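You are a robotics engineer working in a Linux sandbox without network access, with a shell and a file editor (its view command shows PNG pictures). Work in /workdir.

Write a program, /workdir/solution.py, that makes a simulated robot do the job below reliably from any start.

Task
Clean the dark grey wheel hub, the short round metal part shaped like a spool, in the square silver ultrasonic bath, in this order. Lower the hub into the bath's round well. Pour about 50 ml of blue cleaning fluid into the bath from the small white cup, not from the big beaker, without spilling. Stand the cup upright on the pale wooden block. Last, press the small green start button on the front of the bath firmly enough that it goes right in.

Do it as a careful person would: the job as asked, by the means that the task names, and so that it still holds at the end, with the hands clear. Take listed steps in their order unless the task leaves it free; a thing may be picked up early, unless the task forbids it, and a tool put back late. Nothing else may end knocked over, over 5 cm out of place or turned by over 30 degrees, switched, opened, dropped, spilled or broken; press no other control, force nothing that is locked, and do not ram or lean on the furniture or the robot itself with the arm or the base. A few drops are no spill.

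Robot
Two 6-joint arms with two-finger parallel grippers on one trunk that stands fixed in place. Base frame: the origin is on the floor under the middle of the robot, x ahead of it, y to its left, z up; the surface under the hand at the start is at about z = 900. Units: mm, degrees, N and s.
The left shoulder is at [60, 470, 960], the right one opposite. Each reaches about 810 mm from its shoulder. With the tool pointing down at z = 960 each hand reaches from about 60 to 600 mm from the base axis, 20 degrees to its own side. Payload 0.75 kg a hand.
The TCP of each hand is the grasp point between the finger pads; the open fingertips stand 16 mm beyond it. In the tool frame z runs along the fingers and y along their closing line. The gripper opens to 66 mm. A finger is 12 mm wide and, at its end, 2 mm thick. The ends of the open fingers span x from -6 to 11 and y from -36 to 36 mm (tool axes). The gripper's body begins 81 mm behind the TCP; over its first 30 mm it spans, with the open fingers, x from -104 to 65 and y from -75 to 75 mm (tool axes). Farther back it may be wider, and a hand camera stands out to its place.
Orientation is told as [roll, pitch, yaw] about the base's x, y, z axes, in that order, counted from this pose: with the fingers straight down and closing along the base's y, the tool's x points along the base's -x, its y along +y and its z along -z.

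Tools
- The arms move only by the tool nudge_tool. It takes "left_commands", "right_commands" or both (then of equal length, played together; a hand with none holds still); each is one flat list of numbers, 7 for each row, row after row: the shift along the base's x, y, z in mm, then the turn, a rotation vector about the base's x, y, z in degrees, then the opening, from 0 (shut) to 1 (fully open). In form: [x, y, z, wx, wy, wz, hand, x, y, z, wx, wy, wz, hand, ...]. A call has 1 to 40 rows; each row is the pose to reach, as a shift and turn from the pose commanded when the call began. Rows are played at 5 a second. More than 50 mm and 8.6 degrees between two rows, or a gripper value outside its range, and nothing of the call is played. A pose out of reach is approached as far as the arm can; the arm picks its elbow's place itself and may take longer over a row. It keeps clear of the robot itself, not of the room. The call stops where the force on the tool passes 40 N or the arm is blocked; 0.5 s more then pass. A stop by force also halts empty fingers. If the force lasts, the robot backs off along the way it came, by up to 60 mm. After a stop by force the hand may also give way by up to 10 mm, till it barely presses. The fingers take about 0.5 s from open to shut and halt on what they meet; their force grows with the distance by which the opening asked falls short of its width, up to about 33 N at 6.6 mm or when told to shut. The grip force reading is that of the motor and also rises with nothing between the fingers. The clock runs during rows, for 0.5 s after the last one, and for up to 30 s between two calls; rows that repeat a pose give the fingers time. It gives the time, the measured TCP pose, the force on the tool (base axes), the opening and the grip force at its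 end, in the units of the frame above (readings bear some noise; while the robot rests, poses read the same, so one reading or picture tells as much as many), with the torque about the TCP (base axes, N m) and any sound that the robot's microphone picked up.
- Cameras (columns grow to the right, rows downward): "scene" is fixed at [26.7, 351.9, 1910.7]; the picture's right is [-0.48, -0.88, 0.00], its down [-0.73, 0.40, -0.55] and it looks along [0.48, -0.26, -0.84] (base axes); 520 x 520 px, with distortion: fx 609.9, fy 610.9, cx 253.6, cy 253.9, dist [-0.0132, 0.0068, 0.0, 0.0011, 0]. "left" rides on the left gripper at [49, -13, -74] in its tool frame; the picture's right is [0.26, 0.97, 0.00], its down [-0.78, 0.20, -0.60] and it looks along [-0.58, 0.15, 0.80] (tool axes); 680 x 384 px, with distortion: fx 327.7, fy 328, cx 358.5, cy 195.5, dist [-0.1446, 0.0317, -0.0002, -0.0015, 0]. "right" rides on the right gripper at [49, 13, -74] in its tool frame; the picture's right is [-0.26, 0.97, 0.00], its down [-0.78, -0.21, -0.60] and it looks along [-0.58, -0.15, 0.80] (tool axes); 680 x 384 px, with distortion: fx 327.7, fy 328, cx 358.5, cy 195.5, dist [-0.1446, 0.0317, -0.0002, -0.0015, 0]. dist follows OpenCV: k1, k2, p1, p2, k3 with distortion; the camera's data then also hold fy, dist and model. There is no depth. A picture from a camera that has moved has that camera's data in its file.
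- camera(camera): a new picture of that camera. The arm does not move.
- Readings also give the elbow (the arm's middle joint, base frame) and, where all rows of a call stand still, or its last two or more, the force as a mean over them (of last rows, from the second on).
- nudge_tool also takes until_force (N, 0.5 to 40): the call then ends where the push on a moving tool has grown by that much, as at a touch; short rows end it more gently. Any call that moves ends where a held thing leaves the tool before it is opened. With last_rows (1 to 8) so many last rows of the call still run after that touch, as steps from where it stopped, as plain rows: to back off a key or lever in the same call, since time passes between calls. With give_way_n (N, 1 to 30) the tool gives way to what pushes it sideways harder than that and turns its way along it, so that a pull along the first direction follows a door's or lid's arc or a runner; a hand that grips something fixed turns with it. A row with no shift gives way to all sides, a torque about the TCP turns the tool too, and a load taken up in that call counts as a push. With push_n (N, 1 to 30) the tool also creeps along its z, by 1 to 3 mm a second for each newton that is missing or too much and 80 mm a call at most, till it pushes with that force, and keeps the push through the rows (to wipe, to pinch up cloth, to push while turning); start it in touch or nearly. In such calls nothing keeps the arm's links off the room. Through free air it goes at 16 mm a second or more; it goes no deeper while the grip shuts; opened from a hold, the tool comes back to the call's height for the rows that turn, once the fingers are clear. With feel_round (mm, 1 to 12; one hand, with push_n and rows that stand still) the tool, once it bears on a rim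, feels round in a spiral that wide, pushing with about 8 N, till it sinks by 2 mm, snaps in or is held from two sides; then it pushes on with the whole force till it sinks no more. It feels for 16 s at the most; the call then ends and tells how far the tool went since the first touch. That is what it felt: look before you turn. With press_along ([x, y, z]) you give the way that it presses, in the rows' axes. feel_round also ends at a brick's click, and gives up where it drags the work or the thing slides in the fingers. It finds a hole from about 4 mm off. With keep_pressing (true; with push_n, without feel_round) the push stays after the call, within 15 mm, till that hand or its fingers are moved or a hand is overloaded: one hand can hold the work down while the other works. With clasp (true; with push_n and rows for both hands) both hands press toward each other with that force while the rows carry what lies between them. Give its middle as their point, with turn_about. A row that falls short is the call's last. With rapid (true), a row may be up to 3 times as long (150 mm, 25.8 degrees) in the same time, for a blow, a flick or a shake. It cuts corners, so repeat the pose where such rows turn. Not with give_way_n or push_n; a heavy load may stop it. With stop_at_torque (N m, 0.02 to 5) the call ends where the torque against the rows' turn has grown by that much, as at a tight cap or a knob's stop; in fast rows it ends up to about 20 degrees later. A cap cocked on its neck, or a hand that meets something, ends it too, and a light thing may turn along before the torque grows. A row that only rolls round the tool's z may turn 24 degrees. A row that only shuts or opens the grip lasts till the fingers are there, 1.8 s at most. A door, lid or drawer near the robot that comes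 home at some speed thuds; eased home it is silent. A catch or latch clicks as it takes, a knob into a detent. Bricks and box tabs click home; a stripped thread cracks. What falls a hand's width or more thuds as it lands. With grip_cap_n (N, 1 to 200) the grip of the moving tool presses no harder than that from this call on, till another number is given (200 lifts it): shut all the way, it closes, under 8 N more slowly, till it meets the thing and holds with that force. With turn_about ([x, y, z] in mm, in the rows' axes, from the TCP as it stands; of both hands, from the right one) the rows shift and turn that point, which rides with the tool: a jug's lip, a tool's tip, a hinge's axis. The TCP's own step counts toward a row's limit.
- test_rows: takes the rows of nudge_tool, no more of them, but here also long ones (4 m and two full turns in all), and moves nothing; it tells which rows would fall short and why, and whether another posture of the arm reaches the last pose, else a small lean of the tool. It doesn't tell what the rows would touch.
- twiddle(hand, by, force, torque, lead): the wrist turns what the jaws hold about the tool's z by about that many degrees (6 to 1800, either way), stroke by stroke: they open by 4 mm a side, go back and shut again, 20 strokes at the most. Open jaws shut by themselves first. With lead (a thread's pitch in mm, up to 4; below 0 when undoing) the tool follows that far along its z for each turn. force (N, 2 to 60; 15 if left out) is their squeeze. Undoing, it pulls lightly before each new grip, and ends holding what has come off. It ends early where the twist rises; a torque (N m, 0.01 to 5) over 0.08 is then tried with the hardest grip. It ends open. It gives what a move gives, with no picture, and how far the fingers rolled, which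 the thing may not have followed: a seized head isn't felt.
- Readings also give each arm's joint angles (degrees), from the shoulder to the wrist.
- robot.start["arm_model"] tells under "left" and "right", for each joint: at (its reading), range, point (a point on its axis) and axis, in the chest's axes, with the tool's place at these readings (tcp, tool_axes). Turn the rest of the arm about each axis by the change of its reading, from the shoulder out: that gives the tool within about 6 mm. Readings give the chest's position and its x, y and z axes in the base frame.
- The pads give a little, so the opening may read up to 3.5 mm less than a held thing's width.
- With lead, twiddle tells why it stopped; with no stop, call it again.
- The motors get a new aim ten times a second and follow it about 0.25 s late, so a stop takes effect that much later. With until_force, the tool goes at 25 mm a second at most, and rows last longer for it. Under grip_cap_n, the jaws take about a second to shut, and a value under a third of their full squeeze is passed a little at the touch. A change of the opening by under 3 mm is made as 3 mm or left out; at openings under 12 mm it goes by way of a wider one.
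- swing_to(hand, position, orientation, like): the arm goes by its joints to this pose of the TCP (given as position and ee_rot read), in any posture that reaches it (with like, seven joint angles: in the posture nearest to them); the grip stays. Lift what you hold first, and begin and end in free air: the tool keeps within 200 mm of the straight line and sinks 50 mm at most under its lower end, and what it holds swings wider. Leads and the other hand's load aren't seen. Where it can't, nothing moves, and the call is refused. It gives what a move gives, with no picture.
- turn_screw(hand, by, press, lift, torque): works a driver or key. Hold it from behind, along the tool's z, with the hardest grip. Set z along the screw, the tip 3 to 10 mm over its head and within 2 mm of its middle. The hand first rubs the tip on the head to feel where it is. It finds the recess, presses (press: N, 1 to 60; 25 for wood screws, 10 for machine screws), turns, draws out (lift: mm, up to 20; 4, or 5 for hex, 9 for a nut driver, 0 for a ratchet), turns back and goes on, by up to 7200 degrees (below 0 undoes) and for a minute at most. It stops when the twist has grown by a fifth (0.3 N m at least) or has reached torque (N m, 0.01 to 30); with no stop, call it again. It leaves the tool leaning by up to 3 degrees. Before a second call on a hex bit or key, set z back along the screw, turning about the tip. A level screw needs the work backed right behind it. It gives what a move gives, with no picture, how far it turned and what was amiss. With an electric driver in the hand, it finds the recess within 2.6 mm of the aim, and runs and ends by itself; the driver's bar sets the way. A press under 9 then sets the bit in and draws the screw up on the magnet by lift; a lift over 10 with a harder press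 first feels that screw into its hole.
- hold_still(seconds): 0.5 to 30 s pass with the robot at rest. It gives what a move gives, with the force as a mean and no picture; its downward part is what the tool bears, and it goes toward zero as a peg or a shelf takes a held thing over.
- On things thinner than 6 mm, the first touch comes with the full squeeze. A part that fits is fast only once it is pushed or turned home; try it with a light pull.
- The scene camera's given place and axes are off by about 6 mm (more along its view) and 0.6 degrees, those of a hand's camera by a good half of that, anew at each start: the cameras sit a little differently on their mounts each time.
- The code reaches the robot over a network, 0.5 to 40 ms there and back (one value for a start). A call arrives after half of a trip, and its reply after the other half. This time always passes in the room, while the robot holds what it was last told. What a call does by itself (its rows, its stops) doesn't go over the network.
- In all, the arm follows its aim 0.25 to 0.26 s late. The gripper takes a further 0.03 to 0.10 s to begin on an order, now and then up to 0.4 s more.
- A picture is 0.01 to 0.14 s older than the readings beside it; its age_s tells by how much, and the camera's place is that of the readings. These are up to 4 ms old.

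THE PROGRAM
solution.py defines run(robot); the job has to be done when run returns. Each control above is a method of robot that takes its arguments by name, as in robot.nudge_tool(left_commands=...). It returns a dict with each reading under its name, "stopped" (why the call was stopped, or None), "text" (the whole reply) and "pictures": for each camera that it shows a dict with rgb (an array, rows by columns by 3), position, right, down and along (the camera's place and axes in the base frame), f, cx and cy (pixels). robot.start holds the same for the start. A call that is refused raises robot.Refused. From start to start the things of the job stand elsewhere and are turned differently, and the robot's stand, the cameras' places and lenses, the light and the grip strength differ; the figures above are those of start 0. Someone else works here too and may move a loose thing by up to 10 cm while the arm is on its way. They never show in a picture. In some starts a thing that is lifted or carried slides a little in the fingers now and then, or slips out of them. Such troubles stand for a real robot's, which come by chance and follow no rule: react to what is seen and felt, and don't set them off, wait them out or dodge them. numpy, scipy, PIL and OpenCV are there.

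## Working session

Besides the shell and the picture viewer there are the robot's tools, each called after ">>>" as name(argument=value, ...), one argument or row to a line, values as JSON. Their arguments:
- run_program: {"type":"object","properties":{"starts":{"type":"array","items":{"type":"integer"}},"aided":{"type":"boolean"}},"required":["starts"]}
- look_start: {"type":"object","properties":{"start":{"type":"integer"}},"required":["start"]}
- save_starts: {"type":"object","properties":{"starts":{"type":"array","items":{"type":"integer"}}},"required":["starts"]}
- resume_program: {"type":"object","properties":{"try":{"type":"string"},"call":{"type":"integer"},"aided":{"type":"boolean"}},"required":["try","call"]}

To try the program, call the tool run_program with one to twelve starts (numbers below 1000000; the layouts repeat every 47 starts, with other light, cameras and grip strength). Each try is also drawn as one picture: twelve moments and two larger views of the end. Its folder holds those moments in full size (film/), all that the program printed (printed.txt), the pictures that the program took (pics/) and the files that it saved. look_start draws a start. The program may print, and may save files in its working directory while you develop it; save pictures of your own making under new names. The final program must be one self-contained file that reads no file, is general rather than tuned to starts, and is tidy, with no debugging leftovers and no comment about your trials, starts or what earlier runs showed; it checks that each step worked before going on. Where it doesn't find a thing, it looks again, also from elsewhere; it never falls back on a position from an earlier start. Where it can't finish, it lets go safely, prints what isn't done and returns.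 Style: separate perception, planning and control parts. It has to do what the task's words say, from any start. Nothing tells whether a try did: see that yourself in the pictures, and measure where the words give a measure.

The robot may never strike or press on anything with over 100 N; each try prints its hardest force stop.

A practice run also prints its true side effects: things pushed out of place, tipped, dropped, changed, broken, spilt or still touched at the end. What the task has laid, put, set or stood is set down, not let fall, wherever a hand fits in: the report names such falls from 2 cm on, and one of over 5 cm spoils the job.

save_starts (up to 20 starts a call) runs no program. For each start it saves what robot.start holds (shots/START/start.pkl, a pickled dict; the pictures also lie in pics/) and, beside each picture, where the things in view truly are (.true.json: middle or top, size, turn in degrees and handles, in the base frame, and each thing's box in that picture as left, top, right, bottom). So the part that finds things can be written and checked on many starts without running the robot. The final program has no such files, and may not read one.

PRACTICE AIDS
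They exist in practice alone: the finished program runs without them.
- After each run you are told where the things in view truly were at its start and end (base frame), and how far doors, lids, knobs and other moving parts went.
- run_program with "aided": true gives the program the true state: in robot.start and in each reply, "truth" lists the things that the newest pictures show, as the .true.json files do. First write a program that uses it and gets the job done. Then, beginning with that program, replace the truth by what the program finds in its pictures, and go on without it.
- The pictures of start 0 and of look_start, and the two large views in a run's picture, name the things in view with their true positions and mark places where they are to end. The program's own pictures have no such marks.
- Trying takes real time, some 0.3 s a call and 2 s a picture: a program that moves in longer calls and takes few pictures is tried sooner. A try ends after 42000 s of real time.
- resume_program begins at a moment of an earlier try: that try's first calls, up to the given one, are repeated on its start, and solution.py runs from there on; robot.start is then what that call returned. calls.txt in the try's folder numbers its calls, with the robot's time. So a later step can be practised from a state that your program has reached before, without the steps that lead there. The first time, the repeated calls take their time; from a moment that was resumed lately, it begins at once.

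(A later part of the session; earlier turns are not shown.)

View /workdir/viz/a.png

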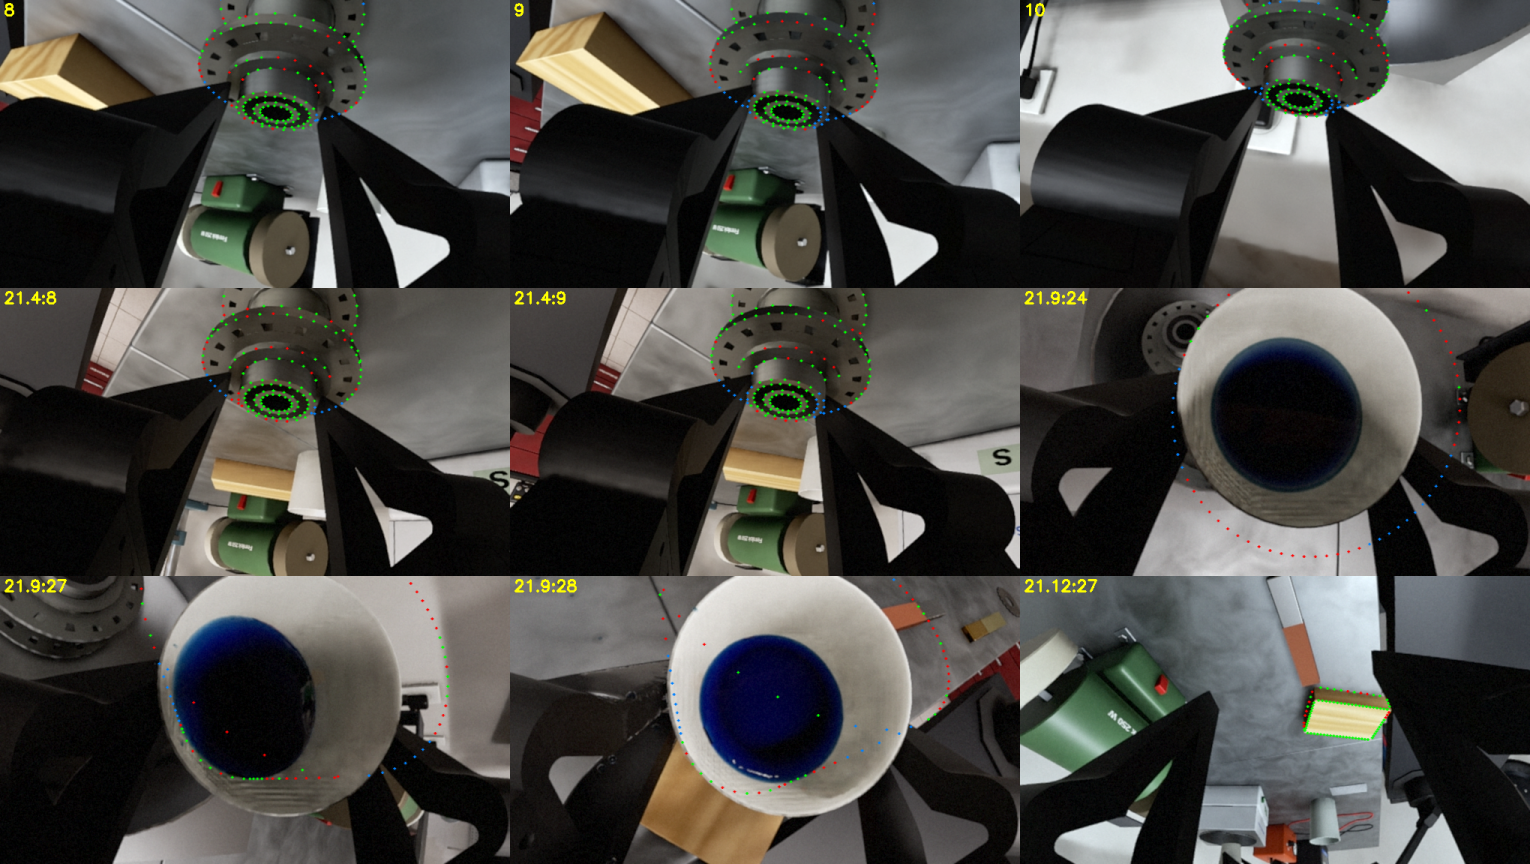

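```bash
cd /workdir && wc -l src/*.py && cat src/a_head.py && cat src/b_percep.py
```

```text
  116 src/a_head.py
  478 src/b_percep.py
  503 src/c_plan.py
  228 src/d_control.py
  478 src/e_job.py
 1803 total
"""Cleans the wheel hub in the ultrasonic bath.

The hub is lowered into the well, 50 ml are poured in from the cup, the cup is
stood on the wooden block and the start button is pressed.

Parts: geometry, perception (outline models fitted to pictures), planning
(kinematics, clearance, choice of hand poses), control (arm motion, the steps).
Units are mm, degrees, N, s and ml; everything is in the robot's base frame.
"""
import itertools
import math
from dataclasses import dataclass, replace

import cv2
import numpy as np
from scipy.ndimage import map_coordinates
from scipy.spatial.transform import Rotation

# ----------------------------------------------------------------------------
# Geometry
# ----------------------------------------------------------------------------

BENCH_Z = 900.0
UP = np.array([0.0, 0.0, 1.0])
TOOL_DOWN = np.diag([-1.0, 1.0, -1.0])

HUB_RADIUS, HUB_SHOULDER_Z, HUB_TOP_Z, BEARING_RADIUS = 34.0, 45.0, 55.0, 16.0
CUP_FOOT_RADIUS, CUP_RIM_RADIUS, CUP_HEIGHT = 28.2, 34.0, 70.0
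CUP_WALL, CUP_FLOOR = 1.5, 2.0
BEAKER_FOOT_RADIUS, BEAKER_RIM_RADIUS, BEAKER_HEIGHT = 43.0, 48.0, 130.0
BLOCK_HALF, BLOCK_HEIGHT = np.array([70.0, 45.0]), 34.0
BATH_HALF, BATH_TOP_Z, BATH_HEIGHT, PANEL_X = 100.0, 138.3, 142.0, -105.0
WELL_RADIUS, WELL_FLOOR_RADIUS, WELL_FLOOR_Z = 87.7, 82.0, 74.3
BUTTON, BUTTON_RADIUS = np.array([-113.0, -65.0, 35.0]), 9.8
DISPLAY_Y, DISPLAY_Z = (-4.4, 65.8), (22.5, 50.7)


def turn(vector):
    """The rotation matrix of a rotation vector in degrees."""
    return Rotation.from_rotvec(np.asarray(vector, float), degrees=True).as_matrix()


def turn_vector(matrix):
    return Rotation.from_matrix(matrix).as_rotvec(degrees=True)


def about_y(angle):
    c, s = math.cos(math.radians(angle)), math.sin(math.radians(angle))
    return np.array([[c, 0.0, s], [0.0, 1.0, 0.0], [-s, 0.0, c]])


def about_z(angle):
    c, s = math.cos(math.radians(angle)), math.sin(math.radians(angle))
    return np.array([[c, -s, 0.0], [s, c, 0.0], [0.0, 0.0, 1.0]])


def bearing_of(vector):
    """The angle of a vector's horizontal part against the base's x."""
    return math.degrees(math.atan2(vector[1], vector[0]))


def length(vector):
    return float(np.linalg.norm(vector))


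def unit(vectors):
    vectors = np.asarray(vectors, float)
    return vectors / np.maximum(np.linalg.norm(vectors, axis=-1, keepdims=True), 1e-9)


def turn_between(start, end):
    """The least rotation that takes one direction to another."""
    axis = np.cross(start, end)
    return turn(unit(axis) * math.degrees(math.atan2(length(axis), np.dot(start, end))))


@dataclass(frozen=True, eq=False)
class Pose:
    at: np.ndarray
    axes: np.ndarray

    def __matmul__(self, other):
        return Pose(self.place(other.at), self.axes @ other.axes)

    def inverse(self):
        return Pose(-self.axes.T @ self.at, self.axes.T)

    def place(self, points):
        """Points of this pose's own frame in the outer frame."""
        return np.asarray(points, float) @ self.axes.T + self.at

    def local(self, points):
        return (np.asarray(points, float) - self.at) @ self.axes

    def shifted(self, shift):
        return Pose(self.at + shift, self.axes)

    def nudged(self, six, pivot):
        """Shifted by six[:3] and turned by six[3:] about a point of its own frame."""
        axes = turn(six[3:]) @ self.axes
        return Pose(self.place(pivot) + six[:3] - axes @ pivot, axes)

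    def upright(self, pivot=(0.0, 0.0, 0.0)):
        """The same pose with its lean taken out, about a point of its own frame."""
        axes = turn_between(self.axes[:, 2], UP) @ self.axes
        return Pose(self.place(pivot) - axes @ pivot, axes)

    @property
    def lean(self):
        return math.degrees(math.acos(np.clip(self.axes[2, 2], -1, 1)))


def standing(x, y, z=BENCH_Z, yaw=0.0):
    return Pose(np.array([x, y, z], float), about_z(yaw))


# ----------------------------------------------------------------------------
# Perception: pictures
# ----------------------------------------------------------------------------

# Colour mixes in which the inner side of an edge is the higher one.
BRIGHT, DARK, WOOD, GREEN, EITHER = range(5)
MIXES = np.array([[0.33, 0.34, 0.33], [-0.33, -0.34, -0.33], [1.2, 0.0, -0.9],
                  [-1.0, 2.0, -1.0], [0.33, 0.34, 0.33]], np.float32)
FAINT_EDGE = 0.02
NOISE_FLOOR = 25.0


class View:
    """A picture with its camera's model and a mask of what the fingers hide."""

    def __init__(self, picture):
        self.rgb = np.asarray(picture["rgb"], np.float32)
        self.smooth = cv2.GaussianBlur(self.rgb, (0, 0), 0.7)
        u, _, v = np.linalg.svd(np.array([picture[k] for k in ("right", "down", "along")], float).T)
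        self.pose = Pose(np.array(picture["position"], float), u @ v)
        self.focal = np.array([picture["f"], picture.get("fy", picture["f"])], float)
        self.centre = np.array([picture["cx"], picture["cy"]], float)
        self.dist = [float(k) for k in picture.get("dist", [0.0] * 5)]
        self.free = np.zeros(self.rgb.shape[:2], np.uint8)
        self.free[3:-3, 3:-3] = 1

    def project(self, points):
        seen = self.pose.local(points)
        depth = np.maximum(seen[..., 2], 1.0)
        x, y = np.clip(seen[..., 0] / depth, -3, 3), np.clip(seen[..., 1] / depth, -3, 3)
        k1, k2, p1, p2, k3 = self.dist
        r = x * x + y * y
        gain = 1 + r * (k1 + r * (k2 + r * k3))
        return np.stack([x * gain + 2 * p1 * x * y + p2 * (r + 2 * x * x),
                         y * gain + p1 * (r + 2 * y * y) + 2 * p2 * x * y], -1) * self.focal + self.centre

    def index(self, pixels):
        """Rows and columns; pixels off the picture go to its masked border."""
        rows, columns = self.free.shape
        return (np.clip(pixels[..., 1] + 0.5, 0, rows - 1).astype(int),
                np.clip(pixels[..., 0] + 0.5, 0, columns - 1).astype(int))

    def shows(self, pixels):
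        return self.free[self.index(pixels)] > 0

    def hide(self, points):
        """Masks the convex hull of these points."""
        hull = cv2.convexHull(np.clip(self.project(points), -5000, 5000).astype(np.int32))
        cv2.fillConvexPoly(self.free, hull, 0)

    def scale(self, point):
        """Pixels per mm at this point."""
        return self.focal[0] / max(length(point - self.pose.at), 40.0)

    def sample(self, pixels):
        """RGB at fractional pixels."""
        where = [pixels[..., 1], pixels[..., 0]]
        return np.stack([map_coordinates(self.smooth[..., k], where, order=1, mode="nearest")
                         for k in range(3)], -1)

    def edge_directions(self, mix, blur):
        """The gradient of a colour mix as complex numbers, of size 1 at clear edges."""
        tone = cv2.GaussianBlur(np.log(self.smooth + NOISE_FLOOR) @ MIXES[mix], (0, 0), blur)
        rows, columns = np.gradient(tone)
        gradient = (columns + 1j * rows) * math.hypot(blur, 1.0)
        return (gradient / np.hypot(np.abs(gradient), 2 * FAINT_EDGE) * self.free).astype(np.complex64)


# ----------------------------------------------------------------------------
# Perception: outlines
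#
# An outline is an array with a row for each sample of a visible edge: the
# point, the edge's direction (inner side to the left, as seen) and the colour
# mix.  The functions take the camera's place in the thing's own frame, whose
# origin is the middle of its foot.
# ----------------------------------------------------------------------------

def ring(radius, z, mix, count=36):
    angles = (np.arange(count) + 0.5) * 2 * np.pi / count
    c, s, one = np.cos(angles), np.sin(angles), np.ones(count)
    return np.c_[radius * c, radius * s, z * one, -s, c, 0 * one, mix * one]


def line(start, end, mix, count):
    start, end = np.array(start, float), np.array(end, float)
    shares = (np.arange(count)[:, None] + 1.0) / (count + 1)
    return np.c_[start + shares * (end - start), np.tile(unit(end - start), (count, 1)), np.full(count, mix)]


def reversed_edge(edge):
    return edge * [1, 1, 1, -1, -1, -1, 1]


def facing(edge, eye, taper=0.0):
    """Which samples of a ring lie on the side of a cone that faces the eye."""
    normals = np.c_[unit(edge[:, :2]), np.full(len(edge), -taper)]
    return ((eye - edge[:, :3]) * normals).sum(1) > 0


def cone_sides(foot_radius, foot_z, top_radius, top_z, eye, mix, count):
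    """The two straight edges that a cone shows."""
    radius_at_eye = foot_radius + (top_radius - foot_radius) * (eye[2] - foot_z) / (top_z - foot_z)
    if radius_at_eye >= length(eye[:2]):
        return np.zeros((0, 7))
    half = math.degrees(math.acos(max(radius_at_eye / length(eye[:2]), -1.0)))
    right, left = (about_z(bearing_of(eye) + a)[:, 0] for a in (half, -half))
    return np.vstack([line(right * foot_radius + UP * foot_z, right * top_radius + UP * top_z, mix, count),
                      line(left * top_radius + UP * top_z, left * foot_radius + UP * foot_z, mix, count)])


def passes_at(points, eye, z):
    """How far from the axis the sight lines of points cross a height; inf if they do not."""
    share = (z - points[:, 2]) / np.maximum(eye[2] - points[:, 2], 1e-6)
    radius = np.linalg.norm(points[:, :2] + share[:, None] * (eye[:2] - points[:, :2]), axis=1)
    return np.where((share > 1e-6) & (share < 1), radius, np.inf)


def hub_outline(eye):
    flange, under = ring(HUB_RADIUS, 42.0, EITHER, 48), ring(HUB_RADIUS, 38.0, EITHER)
    foot = ring(HUB_RADIUS, 4.0, EITHER)
    shoulder, seat = ring(22.0, HUB_SHOULDER_Z, EITHER, 24), ring(BEARING_RADIUS, HUB_SHOULDER_Z, EITHER, 20)
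    outline = np.vstack([
        flange, under[facing(under, eye)], foot, shoulder[facing(shoulder, eye)], seat[facing(seat, eye)],
        cone_sides(21.0, 6.0, 21.0, 36.0, eye, EITHER, 5),
        ring(BEARING_RADIUS, HUB_TOP_Z, EITHER, 20), ring(13.3, HUB_TOP_Z, DARK, 24),
        ring(9.2, HUB_TOP_Z, BRIGHT, 14), ring(6.5, HUB_TOP_Z, DARK, 16)])
    for radius, z in ((21.0, 14), (21.0, 26), (HUB_RADIUS, 38), (HUB_RADIUS, 42), (22.0, HUB_SHOULDER_Z),
                      (BEARING_RADIUS, 50), (BEARING_RADIUS, HUB_TOP_Z)):
        outline = outline[passes_at(outline, eye, z) > radius - 0.3]
    return outline


def vessel_outline(eye, foot_radius, rim_radius, height):
    taper = (rim_radius - foot_radius) / height
    rim, foot = ring(rim_radius, height, BRIGHT, 72), ring(foot_radius, 0.0, EITHER)
    near = facing(rim, eye, taper)
    rim[near, 6] = EITHER
    return np.vstack([rim[~near], rim[near][::2], foot[facing(foot, eye, taper)],
                      cone_sides(foot_radius, 0.0, rim_radius, height, eye, EITHER, 12)])


def cup_outline(eye):
    return vessel_outline(eye, CUP_FOOT_RADIUS, CUP_RIM_RADIUS, CUP_HEIGHT)


def beaker_outline(eye):
    return vessel_outline(eye, BEAKER_FOOT_RADIUS, BEAKER_RIM_RADIUS, BEAKER_HEIGHT)


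def box_sides(half, eye):
    """For each side of a box, counter-clockwise from the -x side: its two foot corners and if it shows."""
    corners = np.array([[-1, 1, 0], [-1, -1, 0], [1, -1, 0], [1, 1, 0]]) * [half[0], half[1], 0.0]
    pairs = zip(corners, np.roll(corners, -1, 0))
    return [(a, b, np.dot(eye - a, np.cross(b - a, UP)) > 0) for a, b in pairs]


def block_outline(eye):
    sides, top, edges = box_sides(BLOCK_HALF, eye), UP * BLOCK_HEIGHT, []
    for k, (a, b, shows) in enumerate(sides):
        count = int(length(b - a) / 7)
        edges.append(line(a + top, b + top, BRIGHT if shows else WOOD, count))
        if shows:
            edges.append(line(a, b, WOOD, count // 2))
        if shows != sides[k - 1][2]:
            edges.append(line(a + top, a, WOOD, 3) if shows else line(a, a + top, WOOD, 3))
    return np.vstack(edges)


def button_outline(eye):
    """In the bath's frame."""
    seat = Pose(np.r_[PANEL_X, BUTTON[1:]], about_y(-90))
    eye, proud = seat.local(eye), PANEL_X - BUTTON[0] - 1
    face, foot = ring(BUTTON_RADIUS - 0.3, proud, GREEN, 24), ring(BUTTON_RADIUS, 0.0, GREEN, 24)
    outline = np.vstack([face[~facing(face, eye)], foot[facing(foot, eye)]])
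    return np.c_[seat.place(outline[:, :3]), outline[:, 3:6] @ seat.axes.T, outline[:, 6]]


def bath_outline(eye):
    """The bath's front faces its own -x."""
    sides, top, edges = box_sides((BATH_HALF, BATH_HALF), eye), UP * BATH_TOP_Z, []
    above = eye[2] > BATH_HEIGHT + 10
    if above:
        floor = ring(WELL_FLOOR_RADIUS, WELL_FLOOR_Z, EITHER, 30)
        edges += [ring(WELL_RADIUS, BATH_HEIGHT, EITHER, 48), floor[passes_at(floor, eye, BATH_HEIGHT) < WELL_RADIUS - 3]]
    for k, (a, b, shows) in enumerate(sides):
        if shows or above:
            edges.append(line(a + top, b + top, DARK if k == 0 and shows and above else EITHER, 20 if k == 0 else 12))
        if shows or sides[k - 1][2]:
            edges.append(line(a + top / 2, a + top, EITHER, 6))
    if sides[0][2]:
        (right, left), (low, high) = DISPLAY_Y, DISPLAY_Z
        corners = [(PANEL_X, y, z) for y, z in ((left, low), (right, low), (right, high), (left, high))]
        edges += [line(corners[k - 1], corners[k], GREEN, 8 if k % 2 else 4) for k in range(4)]
        edges += [line((PANEL_X + 1.5, BATH_HALF, 5.5), (PANEL_X + 1.5, -BATH_HALF, 5.5), BRIGHT, 14), button_outline(eye)]
    return np.vstack(edges)


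def colours_at(view, pose, points):
    pixels = view.project(pose.place(points))
    return view.sample(pixels[view.shows(pixels)])


def any_colour(view, pose):
    return 1.0


def wood_colour(view, pose):
    """How much of the block's top is pale yellow."""
    shares = np.linspace(-0.85, 0.85, 7)
    points = [(x * BLOCK_HALF[0], y * BLOCK_HALF[1], BLOCK_HEIGHT) for x in shares for y in shares]
    red, green, blue = colours_at(view, pose, points).T
    return float(np.mean((blue < 0.85 * red) & (green > 0.66 * red) & (red > 110))) if len(red) else 0.0


def white_rim(radius, height):
    def share(view, pose):
        colours = colours_at(view, pose, ring(radius - 1.5, height - 0.5, BRIGHT)[:, :3])
        white = (colours.min(1) > 0.7 * colours.max(1)) & (colours.max(1) > 80)
        return float(white.mean()) if len(white) else 0.0
    return share


@dataclass(frozen=True)
class Shape:
    name: str
    outline: object
    height: float
    grain: float  # step of the search for it
    colour: object = any_colour
    yaws: tuple = (0.0,)

    @property
    def pivot(self):
        return UP * self.height


HUB = Shape("hub", hub_outline, HUB_TOP_Z, 3.0)
CUP = Shape("cup", cup_outline, CUP_HEIGHT, 5.0, white_rim(CUP_RIM_RADIUS, CUP_HEIGHT))
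BEAKER = Shape("beaker", beaker_outline, BEAKER_HEIGHT, 7.0, white_rim(BEAKER_RIM_RADIUS, BEAKER_HEIGHT))
BLOCK = Shape("block", block_outline, BLOCK_HEIGHT, 9.0, wood_colour, tuple(range(0, 180, 10)))
BATH = Shape("bath", bath_outline, BATH_HEIGHT, 9.0, any_colour, tuple(range(-48, 49, 6)))


# ----------------------------------------------------------------------------
# Perception: finding and fitting
# ----------------------------------------------------------------------------

@dataclass(frozen=True)
class Sighting:
    pose: Pose
    support: float = 0.0  # share of the outline in view that has an edge under it
    in_view: float = 0.0  # share of the outline that the picture can show
    doubt: np.ndarray = None  # how far the pose may be off in each of its six freedoms

    @property
    def evidence(self):
        return self.support * math.sqrt(self.in_view)


def trace(view, pose, outline):
    """The outline's pixels and its inward normals there."""
    pixels = view.project(pose.place(outline[:, :3]))
    along = unit(view.project(pose.place(outline[:, :3] + 0.1 * outline[:, 3:6])) - pixels)
    return pixels, np.c_[along[:, 1], -along[:, 0]]


def nearest_edges(view, pixels, normals, mixes, reach):
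    """Along each normal, the offset in pixels and the strength of the likeliest edge."""
    steps = np.arange(-math.ceil(reach) - 1, math.ceil(reach) + 1.1, 0.5)
    places = pixels[:, None] + steps[None, :, None] * normals[:, None]
    colours = view.sample(places)
    tones = (colours * MIXES[mixes][:, None]).sum(2) / (colours.mean((1, 2))[:, None] + NOISE_FLOOR)
    slopes = (tones[:, 4:] - tones[:, :-4]) / 2
    slopes[mixes == EITHER] = np.abs(slopes[mixes == EITHER])
    steps = steps[2:-2]
    peaks = np.zeros_like(slopes, bool)
    peaks[:, 1:-1] = (slopes[:, 1:-1] >= slopes[:, :-2]) & (slopes[:, 1:-1] > slopes[:, 2:])
    peaks &= view.shows(places[:, 2:-2])
    merit = np.sqrt(np.maximum(slopes, 0)) * peaks * np.exp(-(steps / reach) ** 2)
    best, rows = np.clip(merit.argmax(1), 1, len(steps) - 2), np.arange(len(pixels))
    before, at, after = (slopes[rows, best + k] for k in (-1, 0, 1))
    fraction = np.clip(0.5 * (after - before) / np.maximum(2 * at - before - after, 1e-6), -0.5, 0.5)
    return steps[best] + 0.5 * fraction, np.where(merit.max(1) > 0, at, 0.0)


def fit(view, outline_of, pivot, guess, spread, reach):
    """Moves a pose till its outline lies on the picture's edges.

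    spread is how far the guess may be off in each of its six freedoms (mm and
    degrees), reach how far from the outline edges are looked for at first (pixels).
    """
    six, spread = np.zeros(6), np.array(spread, float)
    for span in [max(reach * 0.7 ** k, 2.0) for k in range(8)]:
        pose = guess.nudged(six, pivot)
        outline = outline_of(pose.local(view.pose.at))
        pixels, normals = trace(view, pose, outline)
        shown = view.shows(pixels)
        if shown.sum() < 12:
            return Sighting(pose, doubt=spread)
        outline, pixels, normals = outline[shown], pixels[shown], normals[shown]
        offsets, strengths = nearest_edges(view, pixels, normals, outline[:, 6].astype(int), span)
        slopes = np.stack([((view.project(guess.nudged(six + 0.05 * step, pivot).place(outline[:, :3])) - pixels)
                            * normals).sum(1) / 0.05 for step in np.eye(6)], 1)
        trust, change = np.clip(strengths / FAINT_EDGE - 0.5, 0, 1.5), np.zeros(6)
        for width in (span, span / 2, span / 3, span / 3):
            weights = 0.3 * trust / (1 + ((offsets - slopes @ change) / width) ** 2) ** 2
            covariance = np.linalg.inv((slopes.T * weights) @ slopes + np.diag(spread ** -2))
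            change = covariance @ ((slopes.T * weights) @ offsets - six * spread ** -2)
        six += change
    tolerance = np.clip(0.35 * view.scale(pose.place(pivot)), 1.0, 1.6)
    hits = (np.abs(offsets - slopes @ change) < tolerance) * np.clip(strengths / FAINT_EDGE - 0.5, 0, 1)
    return Sighting(guess.nudged(six, pivot), float(hits.mean()), float(shown.mean()), np.sqrt(np.diag(covariance)))


def candidates(view, shape, low, high, heights, yaws, count):
    """The upright poses in a rectangle whose outlines best follow the picture's edges."""
    blur = max(0.4 * shape.grain * view.scale(np.r_[(low + high) / 2, heights[0] + shape.height]), 0.5)
    fields = {}
    tile = int(100 / shape.grain)
    xs, ys = (np.arange(a, b + 1, shape.grain) for a, b in zip(low, high))
    scores = np.zeros((len(heights), len(yaws), len(xs), len(ys)), np.float32)
    for h, w, i, j in np.ndindex(len(heights), len(yaws), -(-len(xs) // tile), -(-len(ys) // tile)):
        part = (slice(i * tile, (i + 1) * tile), slice(j * tile, (j + 1) * tile))
        grid = np.stack(np.meshgrid(xs[part[0]], ys[part[1]], [heights[h]], indexing="ij"), -1)[:, :, 0]
        middle = standing(*grid.mean((0, 1)), yaws[w])
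        outline = shape.outline(middle.local(view.pose.at))[::2]
        normals = trace(view, middle, outline)[1] @ [1, -1j]
        rows, columns = view.index(view.project(grid[:, :, None] + outline[:, :3] @ middle.axes.T))
        for mix in np.unique(outline[:, 6]).astype(int):
            if mix not in fields:
                fields[mix] = view.edge_directions(mix, blur)
            chosen = outline[:, 6] == mix
            agreement = fields[mix][rows[..., chosen], columns[..., chosen]] * normals[chosen]
            merit = (agreement ** 2).real if mix == EITHER else agreement.real
            scores[h, w, part[0], part[1]] += merit.sum(2) / len(outline)
    poses = []
    for _ in range(count):
        h, w, i, j = np.unravel_index(scores.argmax(), scores.shape)
        poses.append(standing(xs[i], ys[j], heights[h], yaws[w]))
        scores[:, :, max(i - 2, 0):i + 3, max(j - 2, 0):j + 3] = -1
    return poses


SCENE_SPREAD = (50, 50, 1.5, 0.3, 0.3, 20)
HAND_SPREAD = (50, 50, 12, 3, 3, 20)
HELD_SPREAD = (4, 4, 4, 5, 5, 0.1)
SEEN, SURELY_SEEN = 0.45, 0.8  # bounds for a sighting's support


def refine(view, shape, guess, spread, reach):
    sighting = fit(view, shape.outline, shape.pivot, guess, spread, reach)
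    return replace(sighting, support=sighting.support * min(1.0, shape.colour(view, sighting.pose) / 0.8))


def search(view, shape, low, high, heights, spread, yaws=None):
    """The best sighting of a thing that stands in a rectangle at one of these heights."""
    guesses = candidates(view, shape, np.array(low, float), np.array(high, float), heights, yaws or shape.yaws, 6)
    sightings = [refine(view, shape, guess, spread, 1.5 + 1.2 * shape.grain * view.scale(guess.place(shape.pivot)))
                 for guess in guesses]
    return best_seen(sightings)


def best_seen(sightings):
    return max(sightings, key=lambda sighting: sighting.evidence)


def locate(view, shape, believed, around, spread, yaws=None):
    """A sighting of a standing thing where it is believed to be or, failing that, within some mm of there."""
    sighting = refine(view, shape, believed, spread, 2 + 6 * view.scale(believed.place(shape.pivot)))
    if sighting.support > SURELY_SEEN and sighting.pose.lean < 3.0:
        return sighting
    heights = believed.at[2] + (np.array([0.0, -1.5, 1.5]) * spread[2] if spread[2] > 5 else np.zeros(1))
    return best_seen([sighting, search(view, shape, believed.at[:2] - around, believed.at[:2] + around, heights, spread, yaws)])


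def locate_held(view, shape, tool, grip):
    """A sighting of a thing in the hand, which may have slid down or swung about the fingers' closing line."""
    believed, best = tool @ grip.inverse(), None
    for drop, swing in itertools.product((0, 5), (0, 9, -9, 18, -18)):
        guess = believed.nudged(np.r_[-drop * UP, swing * tool.axes[:, 1]], grip.at)
        sighting = refine(view, shape, guess, HELD_SPREAD, 4 * view.scale(guess.place(shape.pivot)))
        if best is None or sighting.support > best.support + 0.03:
            best = sighting
        if best.support > SURELY_SEEN - 0.1:
            break
    return best


# ----------------------------------------------------------------------------
# Perception: the hand in its own camera
# ----------------------------------------------------------------------------

FULL_OPENING = 66.0
FINGER_TIP_X, FINGER_TIP_Z = (-2.0, 8.5), 16.0
# Corners of a finger in the tool frame, with y counted from its tip's inner face.
FINGER_BLADE = np.array([[-2, 0, 16], [8.5, 0, 16], [8.5, 2.5, 16], [-19.5, 4.6, -35], [21, 4.6, -35],
                         [21.5, 19, -35], [-19.5, 19, -35]], float)
FINGER_ROOT = np.array([[x, y, z] for y in (1.5, 34.0) for x, z in ((24.5, -38), (29, -48), (29, -62), (-26, -52))])


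def finger_points(corners, side, opening):
    return (corners + [0, opening / 2, 0]) * [1, side, 1]


def fingers_outline(opening):
    corners = np.array([[-19.5, 5.0, -35], [-2, 0.4, 16], [8.5, 0.4, 16], [8, 2.3, 16], [17, 13, -20]])
    edges = []
    for side in (1, -1):
        a, b, c, d, e = finger_points(corners, side, opening)
        edge = np.vstack([line(a, b, DARK, 24), line(b, c, DARK, 7), line(d, e, DARK, 20)])
        edges.append(reversed_edge(edge) if side > 0 else edge)
    return np.vstack(edges)


def true_mount(view, tool, opening):
    """Where the camera truly sits on the hand, judged by the open fingers; None if they are unclear."""
    outline, pivot = fingers_outline(opening), tool.local(view.pose.at)
    starts = [tool.shifted(tool.axes @ shift) for shift in np.vstack([np.zeros(3), 5 * np.eye(3), -5 * np.eye(3)])]
    best = max((fit(view, lambda eye: outline, pivot, start, (6, 6, 6, 0.35, 0.35, 0.35), 14) for start in starts),
               key=lambda sighting: sighting.support)
    return best.pose.inverse() @ view.pose if best.support > 0.55 else None


def hide_fingers(view, tool, opening):
    for side in (1, -1):
        for corners in (FINGER_BLADE, FINGER_ROOT):
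            view.hide(tool.place(finger_points(corners, side, opening)))
    view.free = cv2.erode(view.free, np.ones((7, 7), np.uint8))


# ----------------------------------------------------------------------------
# Perception: the fluid in the cup
# ----------------------------------------------------------------------------

def cup_bore(z):
    """The cup's inner radius at a height."""
    return CUP_FOOT_RADIUS - CUP_WALL + (CUP_RIM_RADIUS - CUP_FOOT_RADIUS) * z / CUP_HEIGHT


def cup_lining():
    """Points that cover the inside of the cup."""
    wall = [ring(cup_bore(z), z, 0, 120)[:, :3] for z in np.arange(CUP_FLOOR + 0.5, CUP_HEIGHT - 1, 0.5)]
    floor = [ring(r, CUP_FLOOR, 0, int(4 * r) + 1)[:, :3] for r in np.arange(0.5, cup_bore(0), 1.0)]
    return np.vstack(wall + floor)


def fluid_volume(up, level):
    """The ml in the cup below the plane up . point = level, in the cup's frame."""
    slices = np.linspace(CUP_FLOOR, CUP_HEIGHT, 137)
    z = (slices[1:] + slices[:-1]) / 2
    radius = cup_bore(z)
    chord = np.clip((level - up[2] * z) / max(length(up[:2]), 1e-6) / radius, -1, 1)
    areas = radius ** 2 * (np.pi - np.arccos(chord) + chord * np.sqrt(1 - chord ** 2))
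    return float(areas.sum() * (slices[1] - slices[0]) / 1000)


def volume_kept(tilt):
    """The ml that stay in the cup at this tilt."""
    up = about_y(-tilt) @ UP
    return fluid_volume(up, up @ [cup_bore(CUP_HEIGHT), 0, CUP_HEIGHT])


def tilt_keeping(volume):
    tilts = np.arange(95.0, 0.0, -1.0)
    return float(np.interp(volume, [volume_kept(tilt) + 1e-6 * (95 - tilt) for tilt in tilts], tilts))


def measure_fluid(view, cup):
    """The ml below the level that parts the cup's blue inside from its white inside; None if that is hidden."""
    points, up = cup_lining(), cup.axes[2]
    pixels = view.project(cup.place(points))
    seen = view.shows(pixels) & (passes_at(points, cup.local(view.pose.at), CUP_HEIGHT) < cup_bore(CUP_HEIGHT) - 2)
    if seen.sum() < 500:
        return None
    heights, red = points[seen] @ up, view.sample(pixels[seen])[:, 0]
    wet = np.clip((0.55 - red / max(np.percentile(red, 85), 80.0)) / 0.3, 0, 1)
    order = np.argsort(heights)
    return fluid_volume(up, heights[order][np.cumsum(wet[order] - 0.5).argmax()])
```

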